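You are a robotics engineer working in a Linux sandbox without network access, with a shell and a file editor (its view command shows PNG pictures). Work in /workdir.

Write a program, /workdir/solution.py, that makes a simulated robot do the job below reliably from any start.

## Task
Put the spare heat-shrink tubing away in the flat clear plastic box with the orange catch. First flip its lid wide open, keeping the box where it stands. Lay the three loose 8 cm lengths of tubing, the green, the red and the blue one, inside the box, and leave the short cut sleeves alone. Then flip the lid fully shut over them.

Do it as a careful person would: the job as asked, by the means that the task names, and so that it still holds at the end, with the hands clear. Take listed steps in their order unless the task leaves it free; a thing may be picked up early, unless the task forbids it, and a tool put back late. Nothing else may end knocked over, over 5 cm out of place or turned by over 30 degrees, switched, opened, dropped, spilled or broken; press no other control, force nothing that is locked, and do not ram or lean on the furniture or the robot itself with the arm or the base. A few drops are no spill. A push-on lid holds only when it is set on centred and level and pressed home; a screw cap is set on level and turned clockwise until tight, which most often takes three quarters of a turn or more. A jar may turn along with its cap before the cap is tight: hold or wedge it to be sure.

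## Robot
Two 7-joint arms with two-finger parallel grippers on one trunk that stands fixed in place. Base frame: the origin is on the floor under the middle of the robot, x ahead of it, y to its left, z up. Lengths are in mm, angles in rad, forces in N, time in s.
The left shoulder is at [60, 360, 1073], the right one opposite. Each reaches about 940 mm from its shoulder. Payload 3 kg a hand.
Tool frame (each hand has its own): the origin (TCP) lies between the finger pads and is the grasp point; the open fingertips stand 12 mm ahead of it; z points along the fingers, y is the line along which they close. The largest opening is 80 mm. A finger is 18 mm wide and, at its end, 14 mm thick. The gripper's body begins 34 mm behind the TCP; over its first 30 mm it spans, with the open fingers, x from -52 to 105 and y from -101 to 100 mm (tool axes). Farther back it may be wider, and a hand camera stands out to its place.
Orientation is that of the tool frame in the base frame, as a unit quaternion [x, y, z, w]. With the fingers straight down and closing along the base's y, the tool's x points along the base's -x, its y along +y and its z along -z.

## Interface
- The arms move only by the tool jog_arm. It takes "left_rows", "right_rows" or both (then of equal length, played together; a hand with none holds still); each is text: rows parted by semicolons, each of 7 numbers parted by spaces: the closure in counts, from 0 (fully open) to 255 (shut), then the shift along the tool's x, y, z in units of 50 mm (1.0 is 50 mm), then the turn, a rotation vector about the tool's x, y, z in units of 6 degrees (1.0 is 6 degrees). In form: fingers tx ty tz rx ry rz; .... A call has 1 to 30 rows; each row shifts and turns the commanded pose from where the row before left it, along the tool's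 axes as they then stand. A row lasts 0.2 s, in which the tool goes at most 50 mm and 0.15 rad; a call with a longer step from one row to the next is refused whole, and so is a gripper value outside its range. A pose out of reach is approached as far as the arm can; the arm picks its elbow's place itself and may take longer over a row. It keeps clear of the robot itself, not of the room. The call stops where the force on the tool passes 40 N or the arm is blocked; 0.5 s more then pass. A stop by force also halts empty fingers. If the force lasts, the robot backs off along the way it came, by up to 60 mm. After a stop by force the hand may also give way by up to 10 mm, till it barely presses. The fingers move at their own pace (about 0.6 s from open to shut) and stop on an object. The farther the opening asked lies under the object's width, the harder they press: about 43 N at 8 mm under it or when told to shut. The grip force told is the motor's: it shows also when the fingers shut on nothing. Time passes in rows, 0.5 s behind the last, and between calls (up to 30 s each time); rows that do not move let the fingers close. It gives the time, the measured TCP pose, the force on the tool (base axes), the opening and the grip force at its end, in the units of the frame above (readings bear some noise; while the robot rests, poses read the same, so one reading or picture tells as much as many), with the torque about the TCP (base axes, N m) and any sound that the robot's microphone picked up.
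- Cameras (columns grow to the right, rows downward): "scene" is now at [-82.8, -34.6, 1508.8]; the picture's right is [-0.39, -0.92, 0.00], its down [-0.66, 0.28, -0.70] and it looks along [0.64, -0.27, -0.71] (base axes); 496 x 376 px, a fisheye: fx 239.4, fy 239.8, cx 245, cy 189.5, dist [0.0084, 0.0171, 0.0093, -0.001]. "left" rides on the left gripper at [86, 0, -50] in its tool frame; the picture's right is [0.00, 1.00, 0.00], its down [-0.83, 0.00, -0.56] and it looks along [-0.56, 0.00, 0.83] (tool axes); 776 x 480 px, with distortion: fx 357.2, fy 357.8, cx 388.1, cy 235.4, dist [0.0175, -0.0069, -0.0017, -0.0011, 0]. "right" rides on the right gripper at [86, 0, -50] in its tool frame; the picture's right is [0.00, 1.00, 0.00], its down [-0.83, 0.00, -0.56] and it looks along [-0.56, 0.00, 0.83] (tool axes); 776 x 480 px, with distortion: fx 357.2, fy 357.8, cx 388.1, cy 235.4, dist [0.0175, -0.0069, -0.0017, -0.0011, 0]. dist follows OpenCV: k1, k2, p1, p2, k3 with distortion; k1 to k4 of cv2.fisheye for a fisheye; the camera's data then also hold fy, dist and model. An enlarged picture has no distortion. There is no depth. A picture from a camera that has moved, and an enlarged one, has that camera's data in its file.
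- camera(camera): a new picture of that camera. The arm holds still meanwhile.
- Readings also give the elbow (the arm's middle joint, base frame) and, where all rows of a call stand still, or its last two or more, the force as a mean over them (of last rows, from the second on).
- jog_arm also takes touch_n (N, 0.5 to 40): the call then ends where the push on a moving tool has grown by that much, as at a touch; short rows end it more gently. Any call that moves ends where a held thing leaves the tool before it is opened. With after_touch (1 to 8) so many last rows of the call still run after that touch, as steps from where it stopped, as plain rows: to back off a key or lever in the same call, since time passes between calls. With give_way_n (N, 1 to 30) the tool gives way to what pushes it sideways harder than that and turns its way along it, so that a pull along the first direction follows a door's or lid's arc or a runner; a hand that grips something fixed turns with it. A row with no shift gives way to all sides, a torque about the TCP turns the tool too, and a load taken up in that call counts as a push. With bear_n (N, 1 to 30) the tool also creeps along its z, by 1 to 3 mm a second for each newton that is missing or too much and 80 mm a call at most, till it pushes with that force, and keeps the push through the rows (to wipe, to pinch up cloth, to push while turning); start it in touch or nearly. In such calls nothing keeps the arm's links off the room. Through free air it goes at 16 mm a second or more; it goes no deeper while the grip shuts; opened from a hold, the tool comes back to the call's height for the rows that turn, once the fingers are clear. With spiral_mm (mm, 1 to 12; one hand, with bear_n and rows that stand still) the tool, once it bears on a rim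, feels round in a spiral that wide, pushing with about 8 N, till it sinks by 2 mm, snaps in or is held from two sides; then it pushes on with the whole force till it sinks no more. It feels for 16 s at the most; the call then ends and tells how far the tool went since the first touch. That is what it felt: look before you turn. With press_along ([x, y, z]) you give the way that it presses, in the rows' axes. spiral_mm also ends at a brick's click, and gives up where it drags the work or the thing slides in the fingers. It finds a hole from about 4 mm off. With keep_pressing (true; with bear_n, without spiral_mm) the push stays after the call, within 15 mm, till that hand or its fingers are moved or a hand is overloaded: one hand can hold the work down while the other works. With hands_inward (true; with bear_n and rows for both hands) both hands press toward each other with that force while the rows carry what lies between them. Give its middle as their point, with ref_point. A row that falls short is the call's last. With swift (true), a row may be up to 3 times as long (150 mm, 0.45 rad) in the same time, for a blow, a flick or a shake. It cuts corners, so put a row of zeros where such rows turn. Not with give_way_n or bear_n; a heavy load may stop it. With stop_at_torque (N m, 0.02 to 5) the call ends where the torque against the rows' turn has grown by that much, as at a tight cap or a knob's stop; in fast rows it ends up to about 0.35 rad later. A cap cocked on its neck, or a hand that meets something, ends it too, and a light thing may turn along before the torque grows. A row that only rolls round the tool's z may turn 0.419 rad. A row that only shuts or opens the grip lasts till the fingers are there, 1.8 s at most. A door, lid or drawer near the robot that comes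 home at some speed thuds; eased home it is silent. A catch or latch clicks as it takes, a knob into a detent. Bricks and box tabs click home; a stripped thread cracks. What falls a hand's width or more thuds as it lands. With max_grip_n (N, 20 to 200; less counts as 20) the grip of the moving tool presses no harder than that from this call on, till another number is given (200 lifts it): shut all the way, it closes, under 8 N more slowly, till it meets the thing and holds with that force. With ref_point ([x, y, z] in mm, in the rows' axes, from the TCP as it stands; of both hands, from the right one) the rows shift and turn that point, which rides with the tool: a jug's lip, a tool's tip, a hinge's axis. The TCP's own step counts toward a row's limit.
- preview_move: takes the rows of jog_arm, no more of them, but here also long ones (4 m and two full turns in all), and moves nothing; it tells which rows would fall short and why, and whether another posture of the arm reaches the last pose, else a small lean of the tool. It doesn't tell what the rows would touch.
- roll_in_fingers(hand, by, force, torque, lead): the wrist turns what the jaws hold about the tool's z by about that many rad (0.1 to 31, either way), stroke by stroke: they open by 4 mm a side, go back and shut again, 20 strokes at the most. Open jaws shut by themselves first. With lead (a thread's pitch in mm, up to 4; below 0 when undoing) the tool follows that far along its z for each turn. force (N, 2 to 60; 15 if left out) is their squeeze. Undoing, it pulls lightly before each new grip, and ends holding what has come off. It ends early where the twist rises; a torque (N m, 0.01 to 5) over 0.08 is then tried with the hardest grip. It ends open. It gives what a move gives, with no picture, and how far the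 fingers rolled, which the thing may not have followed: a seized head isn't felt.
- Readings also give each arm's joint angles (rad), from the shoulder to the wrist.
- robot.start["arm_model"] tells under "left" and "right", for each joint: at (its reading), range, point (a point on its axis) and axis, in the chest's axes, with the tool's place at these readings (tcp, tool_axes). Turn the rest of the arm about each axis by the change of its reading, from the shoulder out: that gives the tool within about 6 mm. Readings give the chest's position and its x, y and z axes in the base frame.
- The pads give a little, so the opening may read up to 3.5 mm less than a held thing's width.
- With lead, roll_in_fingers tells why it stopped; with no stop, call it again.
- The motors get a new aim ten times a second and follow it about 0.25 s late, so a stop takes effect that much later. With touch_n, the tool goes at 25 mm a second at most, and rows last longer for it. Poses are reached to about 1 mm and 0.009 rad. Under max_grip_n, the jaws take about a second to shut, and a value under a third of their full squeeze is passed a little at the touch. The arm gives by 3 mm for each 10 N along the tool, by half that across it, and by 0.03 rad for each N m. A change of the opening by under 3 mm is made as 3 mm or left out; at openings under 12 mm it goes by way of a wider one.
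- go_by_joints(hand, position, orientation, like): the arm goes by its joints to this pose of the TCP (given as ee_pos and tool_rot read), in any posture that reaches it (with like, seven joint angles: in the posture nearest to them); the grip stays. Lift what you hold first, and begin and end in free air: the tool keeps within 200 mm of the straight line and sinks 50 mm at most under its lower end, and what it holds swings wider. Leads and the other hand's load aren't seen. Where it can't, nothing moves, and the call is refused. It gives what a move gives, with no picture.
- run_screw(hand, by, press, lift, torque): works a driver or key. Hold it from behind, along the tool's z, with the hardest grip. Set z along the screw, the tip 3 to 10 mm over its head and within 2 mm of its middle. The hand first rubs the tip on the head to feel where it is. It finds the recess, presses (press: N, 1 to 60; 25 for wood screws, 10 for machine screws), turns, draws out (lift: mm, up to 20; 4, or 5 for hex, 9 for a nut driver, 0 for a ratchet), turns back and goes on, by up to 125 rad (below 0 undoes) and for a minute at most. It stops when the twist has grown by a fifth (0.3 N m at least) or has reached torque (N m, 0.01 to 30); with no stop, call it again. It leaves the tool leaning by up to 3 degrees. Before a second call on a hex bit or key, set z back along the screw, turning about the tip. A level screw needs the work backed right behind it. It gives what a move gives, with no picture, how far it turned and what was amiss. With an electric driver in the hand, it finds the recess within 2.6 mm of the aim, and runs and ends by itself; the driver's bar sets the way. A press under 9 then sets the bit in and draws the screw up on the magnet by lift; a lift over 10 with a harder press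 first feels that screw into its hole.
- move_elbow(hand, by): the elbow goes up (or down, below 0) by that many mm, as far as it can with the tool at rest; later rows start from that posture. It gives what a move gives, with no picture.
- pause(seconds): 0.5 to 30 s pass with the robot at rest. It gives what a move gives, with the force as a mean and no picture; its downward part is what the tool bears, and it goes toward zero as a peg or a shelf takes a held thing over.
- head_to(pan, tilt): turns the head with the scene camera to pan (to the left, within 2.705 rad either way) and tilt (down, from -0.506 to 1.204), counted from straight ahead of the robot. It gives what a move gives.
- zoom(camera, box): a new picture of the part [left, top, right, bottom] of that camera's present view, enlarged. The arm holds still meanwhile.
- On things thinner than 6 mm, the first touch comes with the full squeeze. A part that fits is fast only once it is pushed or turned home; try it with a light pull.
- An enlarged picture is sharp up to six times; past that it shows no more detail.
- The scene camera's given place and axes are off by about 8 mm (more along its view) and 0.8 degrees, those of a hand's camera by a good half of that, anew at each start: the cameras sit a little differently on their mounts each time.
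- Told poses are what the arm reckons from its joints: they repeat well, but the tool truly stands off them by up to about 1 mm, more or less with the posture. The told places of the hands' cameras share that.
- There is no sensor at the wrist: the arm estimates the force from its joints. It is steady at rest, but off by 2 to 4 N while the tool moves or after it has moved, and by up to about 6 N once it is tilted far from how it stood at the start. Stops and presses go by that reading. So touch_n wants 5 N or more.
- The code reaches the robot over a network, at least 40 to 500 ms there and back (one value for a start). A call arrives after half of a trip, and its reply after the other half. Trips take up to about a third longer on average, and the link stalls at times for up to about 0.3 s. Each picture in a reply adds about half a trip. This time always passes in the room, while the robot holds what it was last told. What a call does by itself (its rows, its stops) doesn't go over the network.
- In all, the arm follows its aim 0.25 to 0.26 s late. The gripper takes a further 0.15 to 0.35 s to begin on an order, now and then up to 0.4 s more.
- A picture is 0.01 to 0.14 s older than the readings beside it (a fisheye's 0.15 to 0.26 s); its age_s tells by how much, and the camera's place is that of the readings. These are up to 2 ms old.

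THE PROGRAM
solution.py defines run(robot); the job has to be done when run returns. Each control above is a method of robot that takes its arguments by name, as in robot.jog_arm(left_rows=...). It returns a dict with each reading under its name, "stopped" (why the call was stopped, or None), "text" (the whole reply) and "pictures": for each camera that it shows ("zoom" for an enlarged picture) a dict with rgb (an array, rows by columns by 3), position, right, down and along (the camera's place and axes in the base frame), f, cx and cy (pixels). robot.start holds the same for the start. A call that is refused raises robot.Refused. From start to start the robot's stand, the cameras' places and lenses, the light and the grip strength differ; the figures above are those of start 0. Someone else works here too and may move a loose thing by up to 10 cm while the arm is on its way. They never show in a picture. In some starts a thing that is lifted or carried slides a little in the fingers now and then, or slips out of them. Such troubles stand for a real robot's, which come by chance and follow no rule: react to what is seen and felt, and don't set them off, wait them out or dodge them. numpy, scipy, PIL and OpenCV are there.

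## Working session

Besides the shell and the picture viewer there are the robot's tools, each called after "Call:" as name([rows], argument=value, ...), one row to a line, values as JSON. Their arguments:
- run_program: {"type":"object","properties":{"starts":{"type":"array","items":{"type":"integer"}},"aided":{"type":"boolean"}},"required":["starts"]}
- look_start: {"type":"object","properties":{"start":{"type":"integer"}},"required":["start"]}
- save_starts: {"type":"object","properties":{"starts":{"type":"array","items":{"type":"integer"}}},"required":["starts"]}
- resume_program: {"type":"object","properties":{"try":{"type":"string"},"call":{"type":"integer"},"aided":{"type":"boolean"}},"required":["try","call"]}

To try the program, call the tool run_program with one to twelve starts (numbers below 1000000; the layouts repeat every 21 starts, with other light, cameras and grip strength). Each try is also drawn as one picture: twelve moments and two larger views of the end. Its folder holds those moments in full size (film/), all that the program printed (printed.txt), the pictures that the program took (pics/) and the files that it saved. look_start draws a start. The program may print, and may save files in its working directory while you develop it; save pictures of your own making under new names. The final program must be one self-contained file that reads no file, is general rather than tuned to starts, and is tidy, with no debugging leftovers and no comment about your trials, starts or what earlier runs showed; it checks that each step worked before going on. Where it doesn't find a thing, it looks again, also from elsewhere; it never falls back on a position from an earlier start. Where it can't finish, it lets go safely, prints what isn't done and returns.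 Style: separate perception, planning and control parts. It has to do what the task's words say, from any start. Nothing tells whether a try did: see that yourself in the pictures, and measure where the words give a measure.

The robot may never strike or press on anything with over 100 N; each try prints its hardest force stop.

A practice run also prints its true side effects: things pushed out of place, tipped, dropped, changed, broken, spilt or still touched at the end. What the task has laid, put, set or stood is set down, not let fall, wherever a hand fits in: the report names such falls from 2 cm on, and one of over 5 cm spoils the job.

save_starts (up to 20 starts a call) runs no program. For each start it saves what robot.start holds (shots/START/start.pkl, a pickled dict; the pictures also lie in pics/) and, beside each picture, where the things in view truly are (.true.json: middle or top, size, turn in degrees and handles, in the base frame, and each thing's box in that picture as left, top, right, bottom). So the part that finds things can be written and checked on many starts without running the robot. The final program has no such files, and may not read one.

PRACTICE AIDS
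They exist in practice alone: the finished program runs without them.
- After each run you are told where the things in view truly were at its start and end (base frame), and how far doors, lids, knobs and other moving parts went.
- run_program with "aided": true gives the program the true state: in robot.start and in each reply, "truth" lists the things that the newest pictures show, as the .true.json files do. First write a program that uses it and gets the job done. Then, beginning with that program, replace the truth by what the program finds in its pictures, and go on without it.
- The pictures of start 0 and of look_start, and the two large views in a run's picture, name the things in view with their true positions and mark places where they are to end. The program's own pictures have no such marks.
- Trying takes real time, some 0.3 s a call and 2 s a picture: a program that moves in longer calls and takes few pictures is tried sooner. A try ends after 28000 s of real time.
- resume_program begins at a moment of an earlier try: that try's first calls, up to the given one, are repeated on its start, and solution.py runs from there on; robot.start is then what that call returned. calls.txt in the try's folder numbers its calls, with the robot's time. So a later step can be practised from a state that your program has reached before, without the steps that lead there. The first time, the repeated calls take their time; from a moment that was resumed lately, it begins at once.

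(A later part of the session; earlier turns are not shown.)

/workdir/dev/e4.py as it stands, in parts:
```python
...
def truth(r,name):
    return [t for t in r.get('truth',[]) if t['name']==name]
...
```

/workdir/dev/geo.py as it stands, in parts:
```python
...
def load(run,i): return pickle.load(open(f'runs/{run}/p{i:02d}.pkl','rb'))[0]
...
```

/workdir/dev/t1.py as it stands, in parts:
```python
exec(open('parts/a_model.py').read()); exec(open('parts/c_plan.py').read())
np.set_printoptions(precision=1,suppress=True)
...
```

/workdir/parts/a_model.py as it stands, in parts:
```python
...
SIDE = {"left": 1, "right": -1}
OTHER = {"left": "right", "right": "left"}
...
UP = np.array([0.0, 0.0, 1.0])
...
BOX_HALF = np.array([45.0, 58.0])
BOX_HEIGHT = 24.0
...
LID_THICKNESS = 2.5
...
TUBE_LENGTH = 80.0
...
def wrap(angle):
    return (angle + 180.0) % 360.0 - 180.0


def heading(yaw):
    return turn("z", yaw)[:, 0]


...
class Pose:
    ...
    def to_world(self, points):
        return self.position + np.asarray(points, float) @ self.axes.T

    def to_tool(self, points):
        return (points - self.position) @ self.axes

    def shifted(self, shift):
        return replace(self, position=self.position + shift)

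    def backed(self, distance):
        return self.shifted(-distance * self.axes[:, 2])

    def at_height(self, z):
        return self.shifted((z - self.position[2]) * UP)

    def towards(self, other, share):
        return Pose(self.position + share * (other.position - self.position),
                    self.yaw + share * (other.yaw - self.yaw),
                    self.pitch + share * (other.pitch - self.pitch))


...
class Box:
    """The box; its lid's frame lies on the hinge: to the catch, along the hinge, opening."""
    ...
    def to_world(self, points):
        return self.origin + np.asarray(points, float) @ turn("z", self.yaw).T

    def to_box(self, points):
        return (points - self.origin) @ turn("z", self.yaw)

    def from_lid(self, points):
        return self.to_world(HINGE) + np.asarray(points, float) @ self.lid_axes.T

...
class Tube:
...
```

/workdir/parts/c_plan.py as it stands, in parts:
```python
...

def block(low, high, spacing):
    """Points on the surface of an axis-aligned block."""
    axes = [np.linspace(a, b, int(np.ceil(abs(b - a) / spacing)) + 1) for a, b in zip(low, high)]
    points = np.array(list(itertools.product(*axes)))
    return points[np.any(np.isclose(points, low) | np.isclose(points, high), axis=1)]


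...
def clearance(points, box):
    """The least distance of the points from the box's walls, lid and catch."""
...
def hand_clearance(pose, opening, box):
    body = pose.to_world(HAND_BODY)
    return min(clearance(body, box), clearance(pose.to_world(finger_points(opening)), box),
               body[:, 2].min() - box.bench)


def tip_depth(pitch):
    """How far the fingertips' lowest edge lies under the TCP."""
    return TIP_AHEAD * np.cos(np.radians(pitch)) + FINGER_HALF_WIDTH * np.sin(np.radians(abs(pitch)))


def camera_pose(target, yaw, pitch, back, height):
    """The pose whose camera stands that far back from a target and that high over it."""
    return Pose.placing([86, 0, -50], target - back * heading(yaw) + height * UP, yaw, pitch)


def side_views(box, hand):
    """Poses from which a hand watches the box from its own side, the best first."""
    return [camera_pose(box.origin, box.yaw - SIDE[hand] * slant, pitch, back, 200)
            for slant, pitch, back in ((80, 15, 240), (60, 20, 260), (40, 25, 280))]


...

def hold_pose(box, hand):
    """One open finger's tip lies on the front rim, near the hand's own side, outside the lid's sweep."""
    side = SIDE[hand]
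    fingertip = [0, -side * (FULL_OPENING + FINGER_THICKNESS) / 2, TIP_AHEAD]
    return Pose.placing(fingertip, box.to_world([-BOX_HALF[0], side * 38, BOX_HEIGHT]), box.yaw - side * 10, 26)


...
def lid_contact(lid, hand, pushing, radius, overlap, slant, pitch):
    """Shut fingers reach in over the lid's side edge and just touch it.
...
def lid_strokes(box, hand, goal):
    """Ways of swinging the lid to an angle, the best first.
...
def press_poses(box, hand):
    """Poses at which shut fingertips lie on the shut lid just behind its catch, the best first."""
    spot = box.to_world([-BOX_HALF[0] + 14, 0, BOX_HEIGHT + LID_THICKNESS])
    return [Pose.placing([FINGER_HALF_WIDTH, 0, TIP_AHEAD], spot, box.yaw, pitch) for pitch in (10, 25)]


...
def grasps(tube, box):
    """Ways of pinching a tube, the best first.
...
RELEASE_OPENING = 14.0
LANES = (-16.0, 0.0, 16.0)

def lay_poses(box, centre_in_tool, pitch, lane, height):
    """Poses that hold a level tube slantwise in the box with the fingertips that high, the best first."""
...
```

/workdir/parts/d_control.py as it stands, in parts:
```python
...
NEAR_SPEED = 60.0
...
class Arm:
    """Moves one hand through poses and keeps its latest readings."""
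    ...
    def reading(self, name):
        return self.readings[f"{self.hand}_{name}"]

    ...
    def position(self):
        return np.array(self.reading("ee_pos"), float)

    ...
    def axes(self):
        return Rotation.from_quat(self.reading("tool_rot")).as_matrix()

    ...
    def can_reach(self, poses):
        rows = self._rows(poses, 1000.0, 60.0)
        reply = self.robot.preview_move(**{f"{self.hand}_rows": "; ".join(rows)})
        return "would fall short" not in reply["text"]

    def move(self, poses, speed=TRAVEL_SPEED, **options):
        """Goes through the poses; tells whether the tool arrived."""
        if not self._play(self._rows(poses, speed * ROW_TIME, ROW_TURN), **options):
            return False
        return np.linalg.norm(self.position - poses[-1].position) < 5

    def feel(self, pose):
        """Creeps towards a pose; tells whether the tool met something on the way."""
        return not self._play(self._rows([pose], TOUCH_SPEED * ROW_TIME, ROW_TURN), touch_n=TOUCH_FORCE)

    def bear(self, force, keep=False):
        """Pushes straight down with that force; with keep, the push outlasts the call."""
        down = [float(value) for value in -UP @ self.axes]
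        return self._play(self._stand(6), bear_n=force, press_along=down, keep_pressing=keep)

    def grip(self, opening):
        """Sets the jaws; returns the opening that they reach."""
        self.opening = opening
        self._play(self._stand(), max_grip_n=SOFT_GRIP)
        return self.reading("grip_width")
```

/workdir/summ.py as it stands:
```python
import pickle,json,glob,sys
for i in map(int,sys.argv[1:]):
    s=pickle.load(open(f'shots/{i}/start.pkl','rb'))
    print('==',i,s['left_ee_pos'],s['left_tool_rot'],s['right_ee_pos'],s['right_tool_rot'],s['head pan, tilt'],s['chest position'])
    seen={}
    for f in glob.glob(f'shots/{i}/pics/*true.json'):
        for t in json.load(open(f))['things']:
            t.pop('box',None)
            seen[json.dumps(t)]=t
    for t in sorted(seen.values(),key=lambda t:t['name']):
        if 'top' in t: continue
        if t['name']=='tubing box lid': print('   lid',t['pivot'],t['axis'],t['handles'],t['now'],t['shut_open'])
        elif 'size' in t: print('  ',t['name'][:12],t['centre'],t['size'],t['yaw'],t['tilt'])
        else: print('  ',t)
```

Call:
run_program(starts=[3], aided=true)

```text
start 3: the program ran to its end; ended at 47 s after 24 calls; force stops 0; side effects: tubing box is still touched; picture: runs/011_start3/film.png
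truly, at the start (base frame, mm): tubing box lid middle [751.0, -50.0, 841.0], turned to 18.6 degrees (shut 0.0, open 110.0); wide heat-shrink tubing middle [770.0, -270.0, 803.0], turned -90.0 degrees; tubing box top [750.0, -50.0, 802.0], turned -90.0 degrees; medium heat-shrink tubing middle [770.0, 170.0, 803.0], turned -90.0 degrees; medium heat-shrink tubing middle [850.0, -210.0, 803.0], turned 0.0 degrees; tubing box middle [750.0, -50.0, 812.0], turned -90.0 degrees; narrow heat-shrink tubing middle [767.0, -54.0, 804.0], turned 1.0 degrees; narrow heat-shrink tubing middle [779.0, -49.0, 804.0], turned 0.0 degrees
truly, at the end (base frame, mm): tubing box lid middle [814.0, -49.0, 870.0], turned to 106.7 degrees (shut 0.0, open 110.0); wide heat-shrink tubing middle [770.0, -270.0, 803.0], turned -90.0 degrees; tubing box top [753.0, -50.0, 802.0], turned -89.0 degrees; medium heat-shrink tubing middle [770.0, 170.0, 803.0], turned -90.0 degrees; medium heat-shrink tubing middle [850.0, -210.0, 803.0], turned 0.0 degrees; wide heat-shrink tubing middle [719.0, -49.0, 806.0], turned 2.0 degrees; tubing box middle [753.0, -50.0, 812.0], turned -89.0 degrees; narrow heat-shrink tubing middle [770.0, -54.0, 804.0], turned 2.0 degrees; narrow heat-shrink tubing middle [783.0, -48.0, 804.0], turned 1.0 degrees; tweezers leaf middle [923.0, -316.0, 807.0], turned to 5.0 degrees (shut 5.0, open 0.0); curved tweezers middle [923.0, -316.0, 803.0], turned -90.0 degrees; video chip middle [1009.0, -228.0, 811.0], turned -90.0 degrees; flux brush middle [959.0, -5.0, 807.0], turned -28.0 degrees; upright blue capacitor middle [1063.0, -239.0, 824.0], turned to -0.0 degrees (shut 0.0, open 68.0); phase trimmer wheel middle [1036.0, -300.0, 810.0], turned to -0.0 degrees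 (shut -130.0, open 130.0); bus buffer chip middle [1029.0, -331.0, 811.0], turned -90.0 degrees
truly, parts that move: tubing box lid turns from 0 (shut) to 110 (open) degrees: 18.6 at the start, 18 to 106.7 on the way, 106.7 at the end; tweezers leaf turns from 5 (shut) to 0 (open) degrees: 5 at the start, 5 to 5 on the way, 5 at the end; phase trimmer wheel turns from -130 (shut) to 130 (open) degrees: -0 at the start, -0 to -0 on the way, -0 at the end; upright blue capacitor turns from 0 (shut) to 68 (open) degrees: -0 at the start, -0 to -0 on the way, -0 at the end
touch True [ 1.2 -0.5  1.6]
held lid 18.2 box [ 1. -1.  0.] 0.0 0 [-0.6, 0.0, -0.5]
1 lid 22.0 box [ 2. -1.  0.] 0.0 0 [-1.0, -0.1, -2.1]
4 lid 32.4 box [ 2. -1.  0.] 0.0 0 [1.4, 0.3, -1.5]
7 lid 44.4 box [ 2. -1.  0.] 0.0 0 [0.3, -0.7, -2.6]
10 lid 45.7 box [ 2. -1.  0.] 0.0 0 [-0.3, 0.4, -1.0]
1 lid 48.9 box [ 2. -1.  0.] 0.0 0 [-2.2, -1.4, -2.5]
4 lid 59.0 box [ 3. -1.  0.] 0.0 0 [-0.8, -0.3, 0.4]
7 lid 70.0 box [3. 0. 0.] 1.0 0 [-1.2, -0.6, -0.7]
10 lid 81.0 box [3. 0. 0.] 1.0 0 [-0.8, 0.7, -1.1]
13 lid 95.1 box [3. 0. 0.] 1.0 0 [-2.1, -1.2, -0.8]
16 lid 106.3 box [3. 0. 0.] 1.0 0 [-1.8, -1.1, 0.5]
19 lid 106.6 box [3. 0. 0.] 1.0 0 [1.0, 1.5, 0.0]
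wait lid 106.7 box [3. 0. 0.] 1.0 0 [1.0, 1.5, 0.0]
```

```bash
cd /workdir && python - <<'E'
import json,pickle,glob
for t in json.load(open('shots/3/pics/000_right.true.json'))['things']:
    if 'tubing' in t['name']: print(t)
for f in sorted(glob.glob('runs/005_start5/p*.pkl'))[:8]:
    p=pickle.load(open(f,'rb'))[0]; print(f,p['rgb'].shape,{k:v for k,v in p.items() if k in('f','cx','cy','fy','age_s')})
s=pickle.load(open('shots/3/start.pkl','rb')); print(s.keys()); print({k:v for k,v in s['pictures']['scene'].items() if k!='rgb'})
E
python summ.py 0 1 2 3 4 5 6 7 8 9 10 11 12 13 14 15 16 17 18 19 20 | grep ==; cat runs/005_start5/calls.txt | cut -c1-150 | grep -i zoom | head
```

```text
{'name': 'tubing box lid', 'centre': [751.0, -50.0, 841.0], 'handles': [[705.0, -50.0, 856.0]], 'moves': 'turns', 'axis': [0.0, 1.0, 0.0], 'pivot': [796.0, -50.0, 824.0], 'now': 18.6, 'shut_open': [0.0, 110.0], 'box': [504, 257, 643, 306]}
{'name': 'wide heat-shrink tubing', 'centre': [770.0, -270.0, 803.0], 'size': [8.0, 7.0, 80.0], 'yaw': -90.0, 'tilt': 90, 'foot_top_z': [798.0, 809.0], 'box': [364, 247, 372, 302]}
{'name': 'tubing box', 'top': [750.0, -50.0, 802.0], 'size': [110.0, 84.0], 'yaw': -90.0}
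{'name': 'medium heat-shrink tubing', 'centre': [770.0, 170.0, 803.0], 'size': [6.0, 5.0, 80.0], 'yaw': -90.0, 'tilt': 90, 'foot_top_z': [799.0, 807.0], 'box': [714, 246, 756, 300]}
{'name': 'medium heat-shrink tubing', 'centre': [850.0, -210.0, 803.0], 'size': [6.0, 5.0, 80.0], 'yaw': 0.0, 'tilt': 90, 'foot_top_z': [799.0, 807.0], 'box': [385, 319, 445, 323]}
{'name': 'tubing box', 'centre': [750.0, -50.0, 812.0], 'size': [116.0, 90.0, 24.0], 'yaw': -90.0, 'tilt': 0, 'foot_top_z': [800.0, 824.0], 'box': [499, 229, 628, 303]}
{'name': 'narrow heat-shrink tubing', 'centre': [767.0, -54.0, 804.0], 'size': [4.0, 4.0, 80.0], 'yaw': 1.0, 'tilt': 90, 'foot_top_z': [802.0, 807.0], 'box': [514, 271, 584, 276]}
{'name': 'narrow heat-shrink tubing', 'centre': [779.0, -49.0, 804.0], 'size': [4.0, 4.0, 80.0], 'yaw': 0.0, 'tilt': 90, 'foot_top_z': [802.0, 807.0], 'box': [517, 280, 584, 284]}
runs/005_start5/p00.pkl (480, 776, 3) {'f': 357.2, 'cx': 388.1, 'cy': 235.4, 'fy': 357.8, 'age_s': 0.021}
runs/005_start5/p01.pkl (481, 776, 3) {'f': 926.3, 'cx': 382.4, 'cy': 118.5, 'age_s': 0.033}
runs/005_start5/p02.pkl (481, 776, 3) {'f': 926.3, 'cx': 382.4, 'cy': -10.6, 'age_s': 0.033}
runs/005_start5/p03.pkl (480, 776, 3) {'f': 357.2, 'cx': 388.1, 'cy': 235.4, 'fy': 357.8, 'age_s': 0.035}
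runs/005_start5/p04.pkl (481, 776, 3) {'f': 926.3, 'cx': 382.4, 'cy': 41.0, 'age_s': 0.046}
runs/005_start5/p05.pkl (480, 776, 3) {'f': 357.2, 'cx': 388.1, 'cy': 235.4, 'fy': 357.8, 'age_s': 0.024}
runs/005_start5/p06.pkl (481, 776, 3) {'f': 1149.2, 'cx': 381.4, 'cy': -111.3, 'age_s': 0.033}
runs/005_start5/p07.pkl (481, 776, 3) {'f': 1723.4, 'cx': 1192.6, 'cy': -453.8, 'age_s': 0.044}
dict_keys(['stopped', 'text', 'time_s', 'left_ee_pos', 'left_tool_rot', 'left_wrist_force', 'left_ft_torque', 'left_grip_width', 'left_gripper_force', 'left_joint angles', 'left_elbow', 'right_ee_pos', 'right_tool_rot', 'right_wrist_force', 'right_ft_torque', 'right_grip_width', 'right_gripper_force', 'right_joint angles', 'right_elbow', 'chest position', 'chest axes', 'head pan, tilt', 'pictures', 'arm_model'])
{'position': array([ -65.6,  -11.7, 1533. ]), 'right': array([-0.1187, -0.9929,  0.    ]), 'down': array([-0.5086,  0.0608, -0.8588]), 'along': array([ 0.8528, -0.1019, -0.5123]), 'f': 239.4, 'cx': 245.0, 'cy': 189.5, 'fy': 239.8, 'dist': array([ 0.0084,  0.0171,  0.0093, -0.001 ]), 'model': 'fisheye', 'age_s': 0.189}
== 0 [646.0, 166.9, 1148.1] [0.0, 1.0, 0.0, 0.0] [455.2, -298.0, 1150.2] [0.0, 1.0, 0.0, 0.0] [-0.403, 0.794] [-0.1, -0.1, 1072.9]
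== 1 [508.1, 228.3, 1061.3] [0.0, 1.0, 0.001, 0.0] [554.7, -151.2, 1060.6] [-0.001, 1.0, 0.0, 0.0] [0.517, 0.621] [-0.1, 0.2, 1073.1]
== 2 [601.2, 253.9, 1124.8] [0.0, 1.0, 0.0, 0.0] [593.5, -270.1, 1134.3] [0.0, 1.0, 0.0, 0.0] [0.084, 0.923] [-0.1, -0.2, 1073.0]
== 3 [552.1, 233.3, 1077.8] [0.001, 1.0, 0.0, 0.001] [571.1, -247.5, 1083.3] [0.0, 1.0, 0.0, 0.001] [-0.119, 0.538] [0.0, -0.1, 1072.9]
== 4 [606.9, 229.8, 1106.1] [0.0, 1.0, 0.0, 0.0] [600.4, -189.0, 1066.7] [0.0, 1.0, 0.0, 0.0] [0.056, 0.401] [0.1, -0.1, 1073.1]
== 5 [597.9, 172.8, 1154.8] [0.0, 1.0, 0.0, 0.0] [629.3, -229.4, 1122.2] [0.0, 1.0, 0.0, 0.0] [0.379, 1.121] [0.1, -0.0, 1072.9]
== 6 [528.2, 205.0, 1136.1] [0.001, 1.0, 0.0, 0.0] [562.7, -370.5, 1129.7] [0.001, 1.0, 0.0, 0.0] [0.403, 0.702] [0.0, -0.1, 1073.0]
== 7 [511.4, 196.2, 1066.9] [0.001, 1.0, 0.0, 0.0] [578.2, -189.2, 1074.3] [0.0, 1.0, 0.0, 0.0] [0.138, 0.576] [0.0, 0.1, 1073.0]
== 8 [549.9, 248.6, 1156.2] [0.0, 1.0, 0.0, 0.0] [590.4, -221.8, 1125.8] [0.001, 1.0, 0.001, 0.0] [0.237, 0.749] [0.1, -0.0, 1073.0]
== 9 [627.9, 256.5, 1159.2] [0.0, 1.0, 0.0, 0.0] [558.0, -267.5, 1120.1] [0.0, 1.0, 0.0, 0.0] [-0.403, 0.321] [-0.1, -0.2, 1073.0]
== 10 [570.6, 242.3, 1054.0] [-0.001, 1.0, 0.0, 0.0] [498.7, -232.8, 1110.5] [0.0, 1.0, 0.0, 0.0] [0.251, 0.433] [-0.0, -0.0, 1073.1]
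== 11 [560.8, 212.2, 1121.8] [0.0, 1.0, 0.0, 0.0] [569.5, -204.9, 1158.5] [0.0, 1.0, 0.0, 0.0] [0.251, 0.49] [0.0, 0.0, 1073.0]
== 12 [591.8, 321.8, 1080.9] [0.0, 1.0, 0.0, 0.001] [532.9, -227.5, 1139.2] [0.0, 1.0, 0.0, 0.0] [0.101, 0.606] [-0.1, -0.0, 1073.1]
== 13 [591.8, 196.0, 1092.1] [0.0, 1.0, 0.0, 0.0] [597.4, -237.6, 1128.7] [0.0, 1.0, 0.0, 0.0] [-0.133, 0.572] [0.1, -0.0, 1072.9]
== 14 [548.7, 276.3, 1089.6] [0.0, 1.0, 0.0, 0.0] [546.0, -198.3, 1086.5] [0.0, 1.0, 0.0, 0.0] [0.126, 0.469] [-0.2, -0.1, 1072.9]
== 15 [631.8, 215.0, 1089.1] [0.0, 1.0, 0.0, 0.0] [529.6, -289.1, 1084.8] [0.001, 1.0, 0.0, 0.0] [0.403, 1.178] [-0.0, -0.1, 1073.2]
== 16 [527.4, 242.6, 1088.5] [-0.001, 1.0, 0.0, 0.0] [628.1, -275.1, 1072.7] [0.001, 1.0, 0.0, 0.0] [0.08, 0.663] [0.0, -0.0, 1073.1]
== 17 [636.3, 240.0, 1072.7] [0.0, 1.0, 0.0, 0.0] [522.6, -223.3, 1058.2] [0.0, 1.0, 0.0, 0.0] [0.319, 0.623] [0.1, -0.1, 1072.8]
== 18 [552.7, 225.5, 1122.3] [0.001, 1.0, 0.0, 0.0] [529.3, -195.0, 1159.1] [0.001, 1.0, 0.001, 0.0] [-0.119, 0.637] [0.2, -0.1, 1072.9]
== 19 [609.7, 265.5, 1068.0] [0.001, 1.0, 0.0, 0.0] [594.7, -265.1, 1079.5] [0.001, 1.0, 0.0, 0.0] [-0.4, 0.808] [0.0, -0.0, 1073.1]
== 20 [475.2, 222.7, 1076.5] [0.0, 1.0, 0.0, 0.0] [612.6, -297.4, 1051.9] [0.0, 1.0, 0.001, -0.001] [-0.429, 0.955] [0.2, 0.0, 1073.0]
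4 5.1 s zoom
6 7.1 s zoom
10 12.6 s zoom
14 18.2 s zoom
16 21.2 s zoom
18 23.7 s zoom
```

```bash
cd /workdir && python - <<'E'
s=open('parts/c_plan.py').read()
a=s.index('def side_views('); b=s.index('def hold_pose(')
s=s[:a]+'''def box_views(box, hand, views):
    return [camera_pose(box.origin, box.yaw - SIDE[hand] * slant, pitch, back, height)
            for slant, pitch, back, height in views]


def side_views(box, hand):
    """Poses from which a hand watches the box from its own side, the best first."""
    return box_views(box, hand, ((80, 15, 240, 200), (60, 20, 260, 200), (40, 25, 280, 200)))


def far_views(box, hand):
    """Poses from which a hand watches the box while it keeps out of the other's way."""
    return box_views(box, hand, ((75, 22, 360, 210), (55, 22, 400, 210), (40, 25, 440, 210)))


def top_views(box, hand):
    """Poses from which a hand looks down into the box, the best first."""
    return box_views(box, hand, ((0, 5, 100, 215), (15, 10, 130, 215), (25, 20, 190, 215)))


def route(start, goal, bench):
    """A way between two poses that passes over the standing lid."""
    return [pose.at_height(max(pose.position[2], bench + TRAVEL_HEIGHT)) for pose in (start, goal)] + [goal]


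'''+s[b:]
s=s.replace('''def block(low''','''TRAVEL_HEIGHT = 165.0
CARRY_HEIGHT = 36.0


def block(low''',1)
s=s.replace('[-BOX_HALF[0] + 14, 0, BOX_HEIGHT + LID_THICKNESS]','[-BOX_HALF[0] + 8, 0, BOX_HEIGHT + LID_THICKNESS]')
s=s.replace('LANES = (-16.0, 0.0, 16.0)','LANES = (-18.0, 18.0, 0.0)')
s+='''def carry_routes(start, goal, box, centre_in_tool):
    """Low ways round the box to a pose over it, which cross its rim at the front only."""
    carried = centre_in_tool + np.outer(np.linspace(-0.5, 0.5, 9), start.to_tool(start.position + TUBE_LENGTH * heading(start.yaw)))
    u, v, _ = box.to_box(start.position)
    for front, out in itertools.product((-110, -140), (0, 60, 130)):
        wide = v + np.sign(v) * out
        corners = [(start, u, wide), (start.towards(goal, 0.5), min(u, front), wide), (goal, front, box.to_box(goal.position)[1])]
        way = [start] + [replace(pose, position=box.to_world([at_u, at_v, 0])).at_height(goal.position[2])
                         for pose, at_u, at_v in corners] + [goal]
        steps = [a.towards(b, share) for a, b in zip(way, way[1:]) for share in np.linspace(0, 1, 10)]
        if all(hand_clearance(pose, 8, box) > 4 and clearance(pose.to_world(carried), box) > 4 for pose in steps):
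            yield way[1:]


'''
open('parts/c_plan.py','w').write(s)
E
cat > dev/log.py <<'E'
import pickle
np.set_printoptions(precision=1,suppress=True)
class Log:
    def __init__(s,r): s.r=r; s.start=r.start; s.Refused=r.Refused; s.truth={}; s.n=0; s.tubes={}; s.up(r.start)
    def up(s,o):
        T=o.get('truth',[]); s.all=T
        for t in T:
            if t['name']=='tubing box lid': s.truth['lid']=t
            if t['name']=='tubing box' and 'centre' in t: s.truth['box']=t
    def __getattr__(s,n):
        def f(**k):
            o=getattr(s.r,n)(**k); s.up(o); s.last=o
            if o.get('stopped') and 'as much as was asked' not in o['stopped']: print('STOP',o['stopped'])
            if n=='preview_move' and 'short' in o['text']: print('PREV',o['text'][:200])
            for l in o['text'].split('\n'):
                if 'sound' in l or 'hear' in l or 'click' in l: print('SND',l)
            return o
        return f
    def box(s):
        b=s.truth['box']; return Box(np.array(b['centre'])-[0,0,12],wrap(b['yaw']+90),s.truth['lid']['now'])
    def tube(s,colour,near):
        c=[t for t in s.all if t['name'].startswith('wide' if colour=='green' else 'medium') and 'size' in t and t['size'][2]==80]
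        if not c: return None
        t=min(c,key=lambda t:np.linalg.norm(np.array(t['centre'])-near)); s.tt=t
        return Tube(colour,np.array(t['centre'],float),t['yaw']+90)
    def shot(s,arm,tag,pts=None,plain=False):
        p0=s.start['pictures'][arm.hand]; A0=Rotation.from_quat(s.start[arm.hand+'_tool_rot']).as_matrix()
        o0=(p0['position']-s.start[arm.hand+'_ee_pos'])@A0; C=arm.axes@A0.T@np.c_[p0['right'],p0['down'],p0['along']]
        box=[0,0,776,480]
        if pts is not None:
            q=(pts-arm.position-arm.axes@o0)@C; uv=q[:,:2]/q[:,2:]*p0['f']+[p0['cx'],p0['cy']]
            box=[int(v) for v in np.r_[np.maximum(uv.min(0)-20,0),np.minimum(uv.max(0)+20,[776,480])]]
        o=s.camera(camera=arm.hand) if plain else s.zoom(camera=arm.hand,box=box)
        p=o['pictures'][arm.hand if plain else 'zoom']
        pickle.dump(dict(tag=tag,hand=arm.hand,pic=p,truth=o.get('truth'),box=dict(s.truth),pos=arm.position,axes=arm.axes,w=arm.reading('grip_width'),zoom=box),open('s%02d.pkl'%s.n,'wb')); s.n+=1
        return p
E
cat > dev/e9.py <<'E'
def run(robot):
    robot=Log(robot)
    A={h:Arm(robot,h) for h in SIDE}; L,R=A['left'],A['right']
    robot.shot(R,'start'); robot.shot(L,'start')
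    b0=b=robot.box()
    def rep(tag):
        c=robot.box(); print(tag,'lid',c.lid,'box',c.origin-b0.origin,c.yaw)
    def go(arm,poses):
        for p in poses:
            r=route(arm.pose,p,800)
            if arm.can_reach(r):
                if not arm.move(r): print('short',arm.hand,arm.position-p.position)
                return
        print('no reach',arm.hand)
    def pts(b): return np.vstack([b.to_world([[u,v,z] for u in(-55,55) for v in(-60,60) for z in (0,30)]),b.from_lid([[101,-12,0],[101,12,0]])])
    for h in SIDE:
        O=A[OTHER[h]]
        if h=='left': go(O,far_views(b,O.hand))
        go(A[h],top_views(b,h)); robot.shot(A[h],'cal',pts(b))
        go(A[h],side_views(b,h)); robot.shot(A[h],'cal',pts(b))
        go(A[h],far_views(b,h)); robot.shot(A[h],'cal',pts(b))
    def swing(goals):
        b=robot.box(); h=hold_pose(b,'left')
        L.grip(80); go(L,[h.backed(30)])
        L.move([h.backed(12),h.shifted(4*UP)],NEAR_SPEED); L.feel(h.shifted(-6*UP))
        L.bear(7,True)
        for goal in goals:
            b=robot.box()
            for s in lid_strokes(b,'right',goal):
                if R.can_reach(s[:1]+s[1::4]+s[-2:]): break
            R.opening=0; go(R,[s[0]]); R.move(s[1:],NEAR_SPEED)
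            R.opening=80; go(R,side_views(b,'right')); robot.shot(R,'lid',pts(robot.box())); rep('swung')
        L.readings=R.readings
        L.move([L.pose.shifted(4*UP),h.backed(12),h.backed(35)],NEAR_SPEED); go(L,far_views(b,'left')); go(R,far_views(b,'right'))
    swing((48,108))
    for k,(col,off) in enumerate((('green',(20,-220,3)),('red',(20,220,3)),('blue',(100,-160,3)))):
        b=robot.box(); near=b0.origin+off; h='left' if off[1]>0 else 'right'; arm=A[h]; W=A[OTHER[h]]
        for tr in range(3):
            go(arm,[camera_pose(near*[1,1,0]+800*UP,0,10,190,260)]); robot.shot(arm,'find '+col)
            t=robot.tube(col,near)
            for _ in range(2):
                for g in grasps(t,b):
                    if g.hand==h and arm.can_reach([g.pose.shifted(60*UP),g.pose]): break
                arm.opening=g.opening; go(arm,[g.pose.shifted(60*UP)]); robot.shot(arm,'hover '+col)
                t2=robot.tube(col,t.centre); mv=np.linalg.norm(t2.centre-t.centre)
                if mv<3: break
                print('MOVED',t2.centre-t.centre,t2.yaw-t.yaw); t=t2
            arm.move([g.pose.shifted(6*UP)],NEAR_SPEED); arm.feel(g.pose.shifted(-5*UP)); dz=arm.position-g.pose.position
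            arm.move([arm.pose.shifted(0.7*UP)]); w=arm.grip(0); 
            t=robot.tube(col,t.centre) or t; gp=arm.pose; c=gp.to_tool(t.centre)
            up=gp.at_height(800+CARRY_HEIGHT+tip_depth(gp.pitch)); arm.move([up],NEAR_SPEED); robot.shot(arm,'held '+col)
            t=robot.tube(col,arm.position); print(col,'pitch',g.pose.pitch,'dz',dz,'w',w,arm.reading('grip_width'),'c',c,arm.pose.to_tool(t.centre),robot.tt['tilt'])
            near=t.centre
            if arm.reading('grip_width')<1: print('LOST'); arm.opening=26; continue
            lay=next(lay_poses(b,c,gp.pitch,LANES[k],11 if k<2 else 17)); over=lay.at_height(up.position[2])
            way=next(carry_routes(up,over,b,c))
            arm.move(way[:-1],120); robot.shot(arm,'held '+col); robot.shot(W,'watch '+col,np.vstack([pts(b),arm.position+[[-60,-60,-30],[60,60,20],[-60,60,-30]]]))
            t=robot.tube(col,arm.position); near=t.centre; print(' staged',arm.reading('grip_width'),arm.pose.to_tool(t.centre),robot.tt['tilt'])
            if arm.reading('grip_width')<1: print('LOST'); arm.opening=26; continue
            arm.move([over,lay],NEAR_SPEED); t=robot.tube(col,arm.position); arm.grip(RELEASE_OPENING); arm.move([over.shifted(10*UP)],NEAR_SPEED)
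            arm.opening=80; go(arm,top_views(b,h)); robot.shot(arm,'inbox '+col,pts(b)[:8])
            t2=robot.tube(col,lay.to_world(c)); print(' laid',b.to_box(lay.to_world(c)),b.to_box(t2.centre),t2.yaw,robot.tt['tilt'],robot.tt['foot_top_z'])
            break
        go(arm,far_views(b,h))
    swing((25,))
    b=robot.box(); p=press_poses(b,'right')[0]
    s=[lid_contact(replace(b,lid=a),'right',-1,80,16,90,40) for a in np.linspace(b.lid+7,5,7)]
    R.opening=0; go(R,[s[0]]); R.move(s+[s[-1].shifted(20*UP)],NEAR_SPEED)
    R.move([p.shifted(50*UP),p.shifted(14*UP)]); R.feel(p.shifted(-6*UP))
    for f in (10,16,23,30):
        print('press',f,R.position-p.position,robot.box().lid)
        if 'click' in R.readings['text']: break
        R.bear(f)
    R.move([p.shifted(50*UP)])
    R.opening=80; go(R,side_views(b,'right')); robot.shot(R,'shut',pts(robot.box())); rep('end')
E
cat parts/a_model.py parts/c_plan.py parts/d_control.py dev/log.py dev/e9.py > solution.py; python -c "import solution"
```

```text
(no output)
```

Call:
run_program(starts=[3], aided=true)

```text
start 3: the program ran to its end; ended at 244 s after 147 calls; force stops 0; side effects: none; picture: runs/012_start3/film.png
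truly, at the start (base frame, mm): tubing box lid middle [751.0, -50.0, 841.0], turned to 18.6 degrees (shut 0.0, open 110.0); wide heat-shrink tubing middle [770.0, -270.0, 803.0], turned -90.0 degrees; tubing box top [750.0, -50.0, 802.0], turned -90.0 degrees; medium heat-shrink tubing middle [770.0, 170.0, 803.0], turned -90.0 degrees; medium heat-shrink tubing middle [850.0, -210.0, 803.0], turned 0.0 degrees; tubing box middle [750.0, -50.0, 812.0], turned -90.0 degrees; narrow heat-shrink tubing middle [767.0, -54.0, 804.0], turned 1.0 degrees; narrow heat-shrink tubing middle [779.0, -49.0, 804.0], turned 0.0 degrees
truly, at the end (base frame, mm): tubing box lid middle [758.0, -51.0, 825.0], turned to -0.0 degrees (shut 0.0, open 110.0); wide heat-shrink tubing middle [760.0, -73.0, 809.0], turned 118.0 degrees; tubing box top [759.0, -51.0, 802.0], turned -92.0 degrees; medium heat-shrink tubing middle [760.0, -32.0, 810.0], turned -61.0 degrees; medium heat-shrink tubing middle [758.0, -52.0, 811.0], turned -61.0 degrees; tubing box middle [759.0, -51.0, 812.0], turned -92.0 degrees; wide heat-shrink tubing middle [725.0, -48.0, 806.0], turned -1.0 degrees; narrow heat-shrink tubing middle [776.0, -55.0, 804.0], turned 0.0 degrees; narrow heat-shrink tubing middle [788.0, -50.0, 804.0], turned -1.0 degrees; tweezers leaf middle [923.0, -316.0, 807.0], turned to 5.0 degrees (shut 5.0, open 0.0); curved tweezers middle [923.0, -316.0, 803.0], turned -90.0 degrees; video chip middle [1009.0, -228.0, 811.0], turned -90.0 degrees; flux brush middle [959.0, -5.0, 807.0], turned -28.0 degrees; phase trimmer wheel middle [1036.0, -300.0, 810.0], turned to -0.0 degrees (shut -130.0, open 130.0); bus buffer chip middle [1029.0, -331.0, 811.0], turned -90.0 degrees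; upright blue capacitor middle [1063.0, -239.0, 824.0], turned to -0.0 degrees (shut 0.0, open 68.0)
truly, parts that move: tubing box lid turns from 0 (shut) to 110 (open) degrees: 18.6 at the start, -0 to 106.8 on the way, -0 at the end; tweezers leaf turns from 5 (shut) to 0 (open) degrees: 5 at the start, 5 to 5 on the way, 5 at the end; phase trimmer wheel turns from -130 (shut) to 130 (open) degrees: -0 at the start, -0 to -0 on the way, -0 at the end; board power switch slides from 0 (shut) to 6 (open) mm: 0 at the start, 0 to 0 on the way, 0 at the end; upright blue capacitor turns from 0 (shut) to 68 (open) degrees: -0 at the start, -0 to -0 on the way, -0 at the end
swung lid 45.8 box [ 4. -1.  0.] -1.0
swung lid 106.6 box [5. 0. 0.] 0.0
green pitch 12 dz [0.2 0.7 1.6] w 7.0 7.0 c [-11.8   0.2  14.1] [-11.7  -0.4  14.7] 90
 staged 7.0 [-11.4  -0.4  15. ] 90
 laid [  0.  -18.   13.3] [  1.4 -22.    9. ] 209.0 94 [801.0, 816.0]
red pitch 12 dz [0.2 0.1 0.8] w 5.2 5.2 c [-11.5   0.   14.8] [-12.3  -0.5  14.6] 90
 staged 5.2 [-12.4   0.5  14.7] 90
 laid [-0.  18.  12.5] [ 0.7 19.  10. ] 30.0 88 [805.0, 816.0]
blue pitch 12 dz [ 0.7 -0.2  0.8] w 5.2 5.2 c [-11.6  -0.1  14.4] [-11.2  -0.   14.1] 90
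 staged 5.2 [-11.6   0.5  14.4] 90
 laid [ 0.  0. 19.] [ 0. -1. 11.] 30.0 88 [805.0, 816.0]
swung lid 24.2 box [ 8. -1.  0.] -1.0
SND heard: click
press 10 [-0.3  0.7  2.8] -0.0
end lid -0.0 box [ 9. -1.  0.] -2.0
```

```bash
cd /workdir && cat > dev/show.py <<'E'
import pickle,cv2,glob,sys,numpy as np
# show.py out cols tagfilter runs...
out,cols,flt=sys.argv[1],int(sys.argv[2]),sys.argv[3].split(',')
ims=[]
for r in sys.argv[4:]:
    for f in sorted(glob.glob(f'runs/{r}/s*.pkl')):
        d=pickle.load(open(f,'rb'))
        if any(d['tag'].startswith(x) for x in flt):
            im=np.ascontiguousarray(d['pic']['rgb'][...,::-1]); s=min(776/im.shape[1],480/im.shape[0]); im=cv2.resize(im,None,fx=s,fy=s,interpolation=cv2.INTER_AREA)
            cv2.putText(im,f"{f.split('/')[1]} {f[-7:-4]} {d['tag']} {d['hand'][0]}",(5,22),0,0.7,(0,0,255),2); ims.append(im)
h,w=480,776
rows=-(-len(ims)//cols); M=np.zeros((rows*h,cols*w,3),np.uint8)
for k,i in enumerate(ims): M[k//cols*h:k//cols*h+i.shape[0],k%cols*w:k%cols*w+i.shape[1]]=i
s=min(1,1600/max(M.shape[:2])); cv2.imwrite(out,cv2.resize(M,None,fx=s,fy=s,interpolation=cv2.INTER_AREA))
E
python dev/show.py v/m.png 3 find,hover,held,watch,inbox 012_start3; python dev/show.py v/m2.png 3 start,cal,lid,shut 012_start3
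```

```text
(no output)
```

View /workdir/v/m.png

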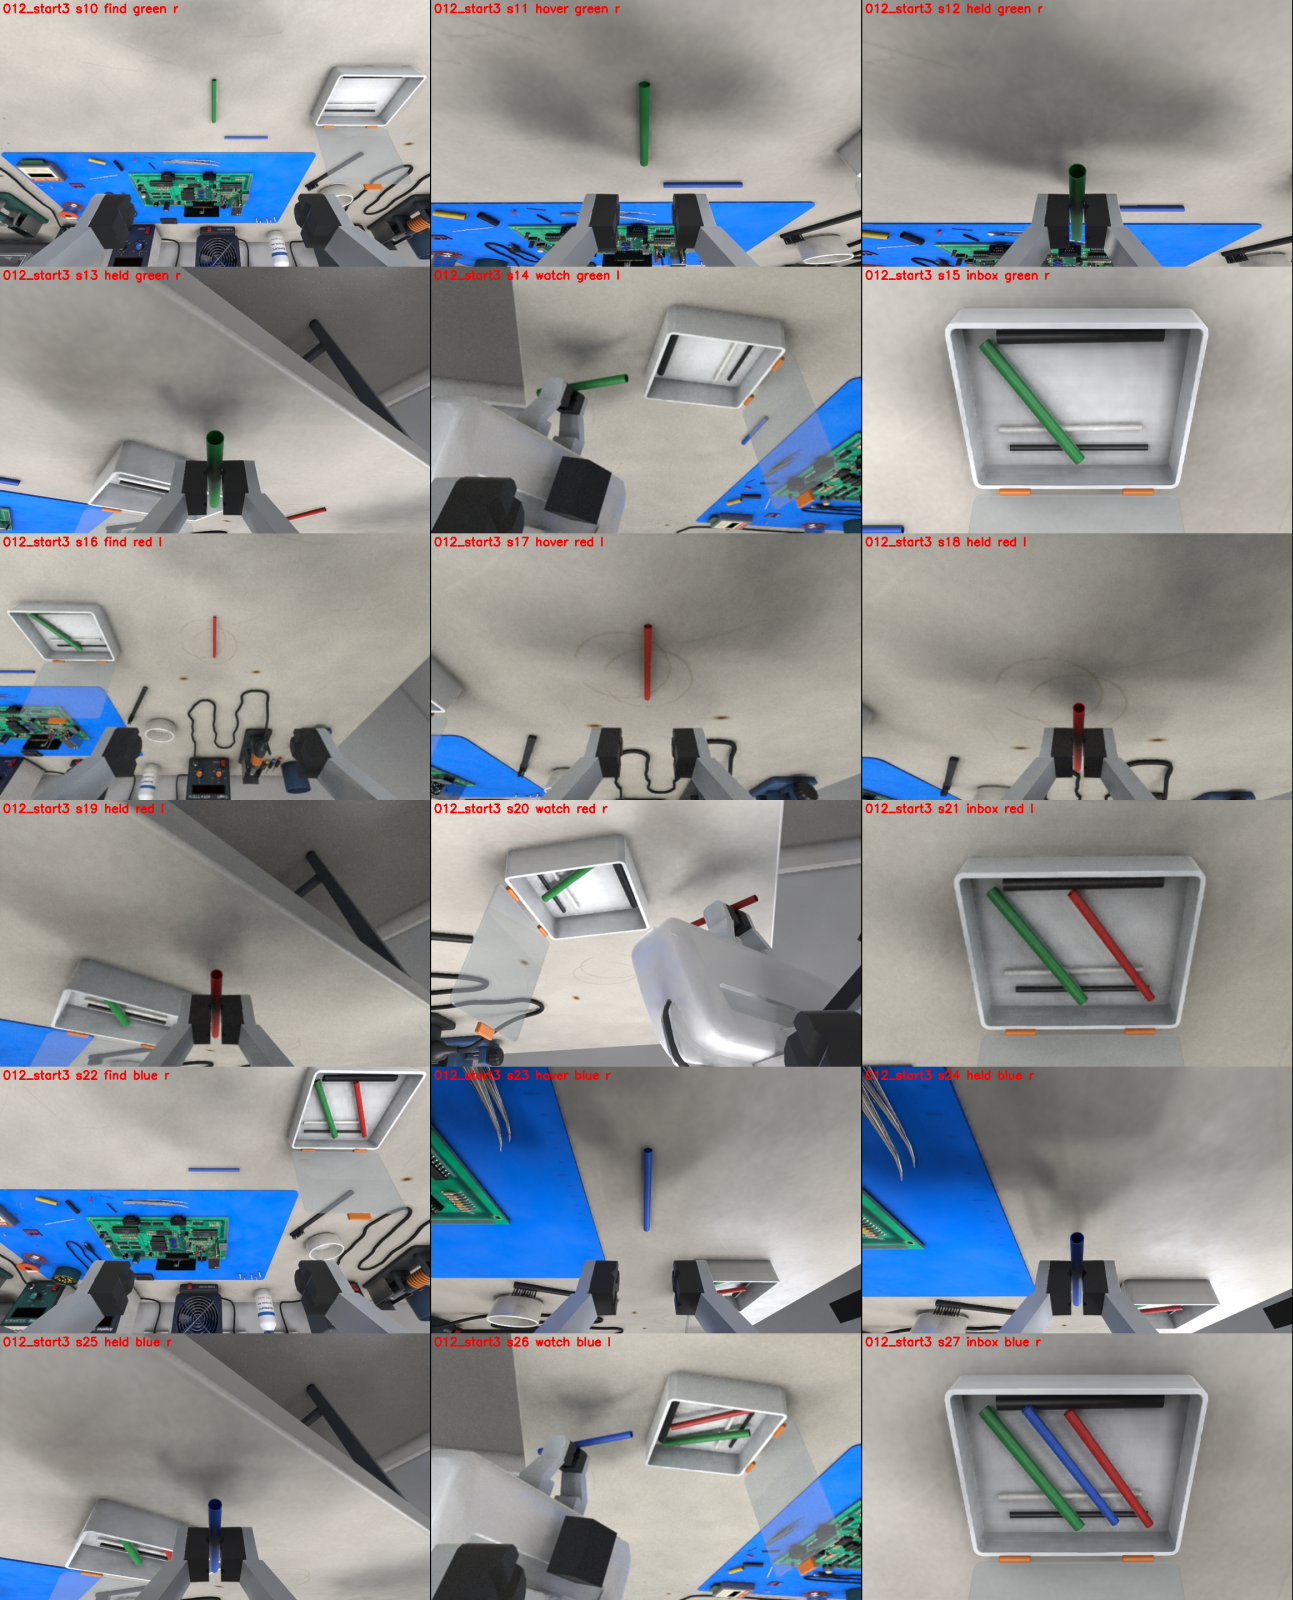

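View /workdir/v/m2.png

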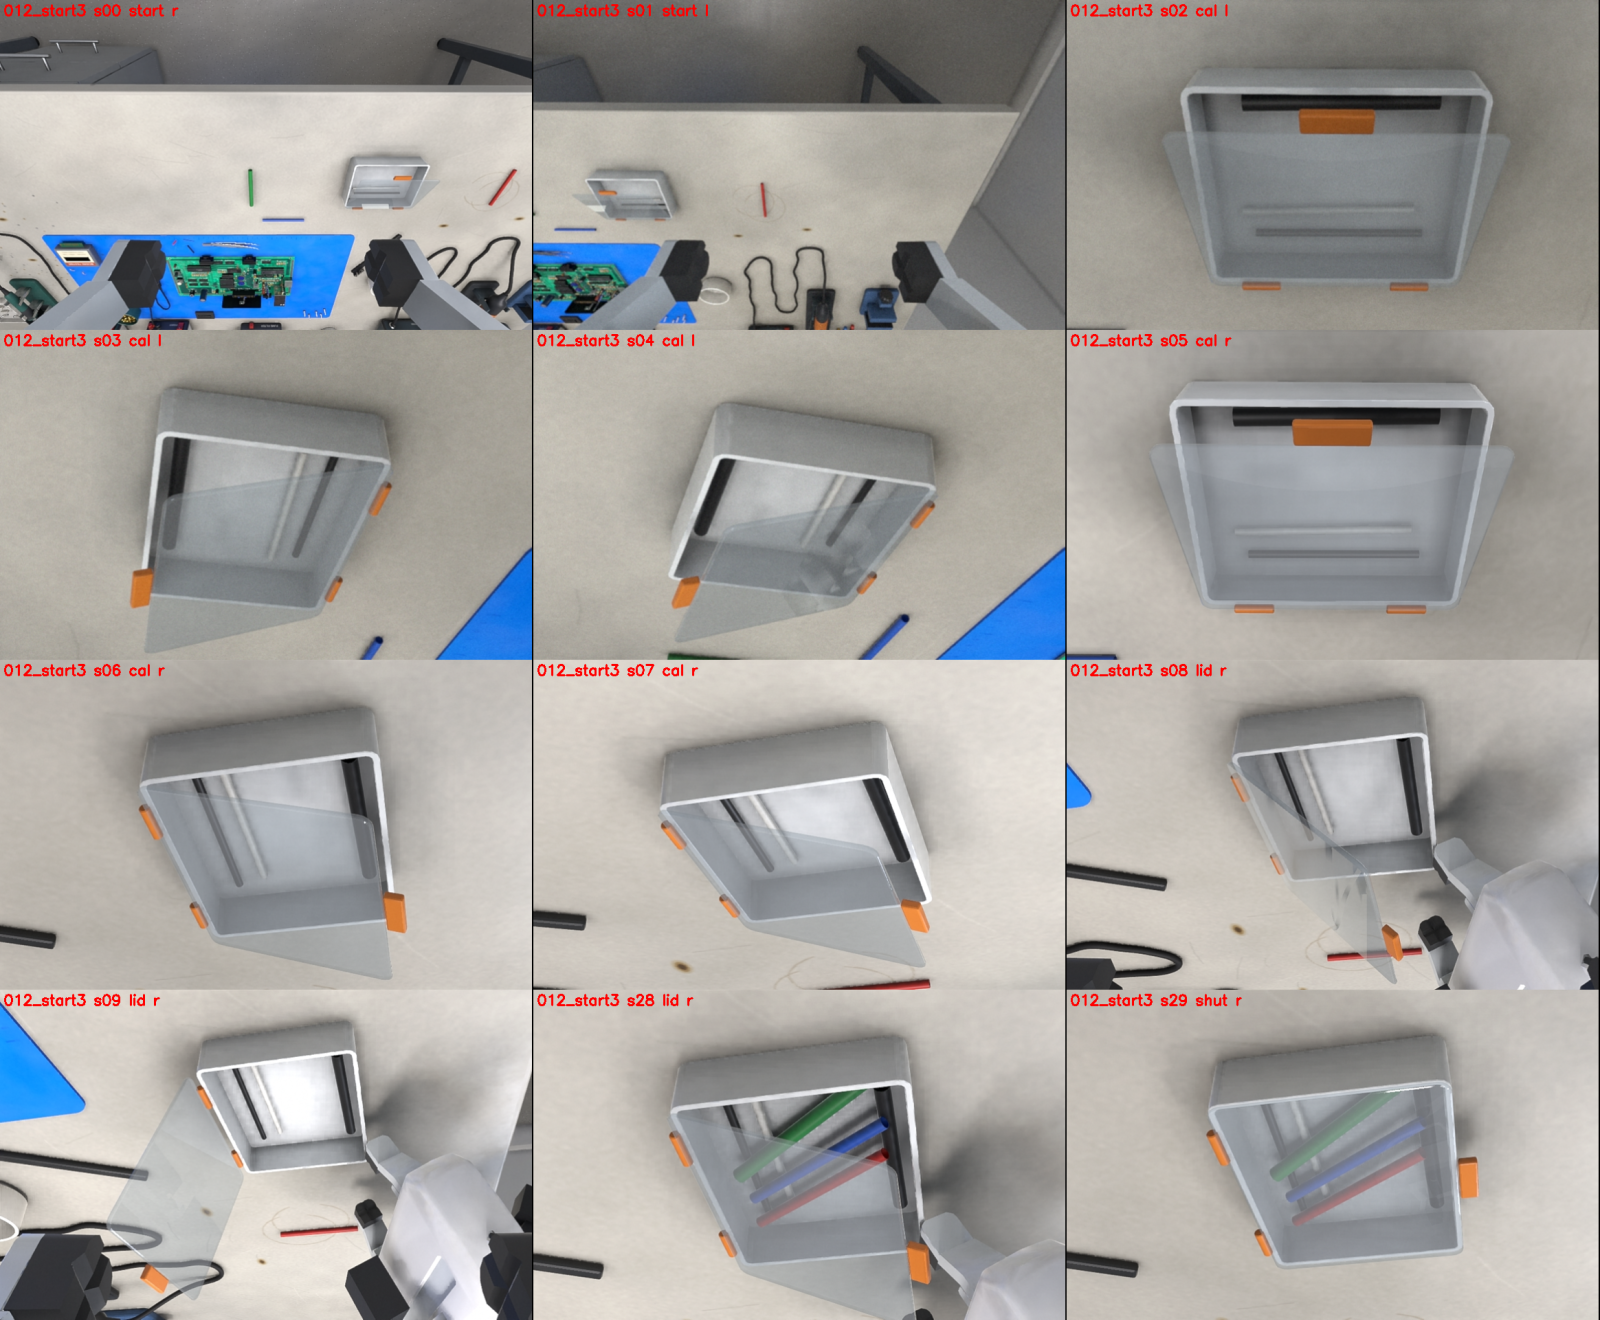

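```bash
cd /workdir && python - <<'E'
s=open('dev/e9.py').read()
a=s.index("    def swing(goals):"); b=s.index("    swing((48,108))")
s=s[:a]+'''    def swing(goals):
        b=robot.box(); h=hold_pose(b,'left'); S=[]
        for goal in goals:
            for s in lid_strokes(b,'right',goal):
                if not S or True:
                    if R.can_reach(route(R.pose,s[0],800)+s[1::4]+s[-2:]): break
            S.append(s); b=replace(b,lid=goal-2)
        R.opening=0; go(R,[S[0][0]])
        L.opening=80; go(L,[h.backed(30)])
        L.move([h.backed(12),h.shifted(4*UP)],NEAR_SPEED); L.feel(h.shifted(-6*UP)); rep('touch')
        L.bear(6,True); rep('held')
        R.move(S[0][1:] if len(S)==1 else S[0][1:-1]+S[1][1:],NEAR_SPEED); rep('swung')
        L.readings=R.readings
        L.move([L.pose.shifted(4*UP),h.backed(12),h.backed(35)],NEAR_SPEED); rep('free'); go(L,far_views(b,'left'))
        R.opening=80; go(R,side_views(b,'right')); robot.shot(R,'lid',pts(robot.box()))
        go(R,far_views(b,'right'))
'''+s[b:]
s=s.replace("""            t=robot.tube(col,near)
            for _ in range(2):""","""            t=robot.tube(col,near); print('found',t.centre-b.origin,t.yaw,robot.tt['tilt'])
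            for _ in range(2):""")
s=s.replace("t=robot.tube(col,arm.position); print(col","t=robot.tube(col,arm.position) or t; print(col").replace("t=robot.tube(col,arm.position); near","t=robot.tube(col,arm.position) or t; near")
s=s.replace("t2=robot.tube(col,t.centre); mv","t2=robot.tube(col,t.centre) or t; mv")
s=s.replace("def run(robot):\n    robot=Log(robot)","def run(robot):\n    import sys,io,traceback\n    old=sys.stdout; sys.stdout=open('log.txt','w')\n    try: run2(robot)\n    except Exception: traceback.print_exc(file=sys.stdout); old.write('CRASH')\n    finally: sys.stdout.close(); sys.stdout=old\ndef run2(robot):\n    robot=Log(robot)")
open('dev/e9.py','w').write(s)
E
cat parts/a_model.py parts/c_plan.py parts/d_control.py dev/log.py dev/e9.py > solution.py; python -c "import solution"
```

```text
(no output)
```

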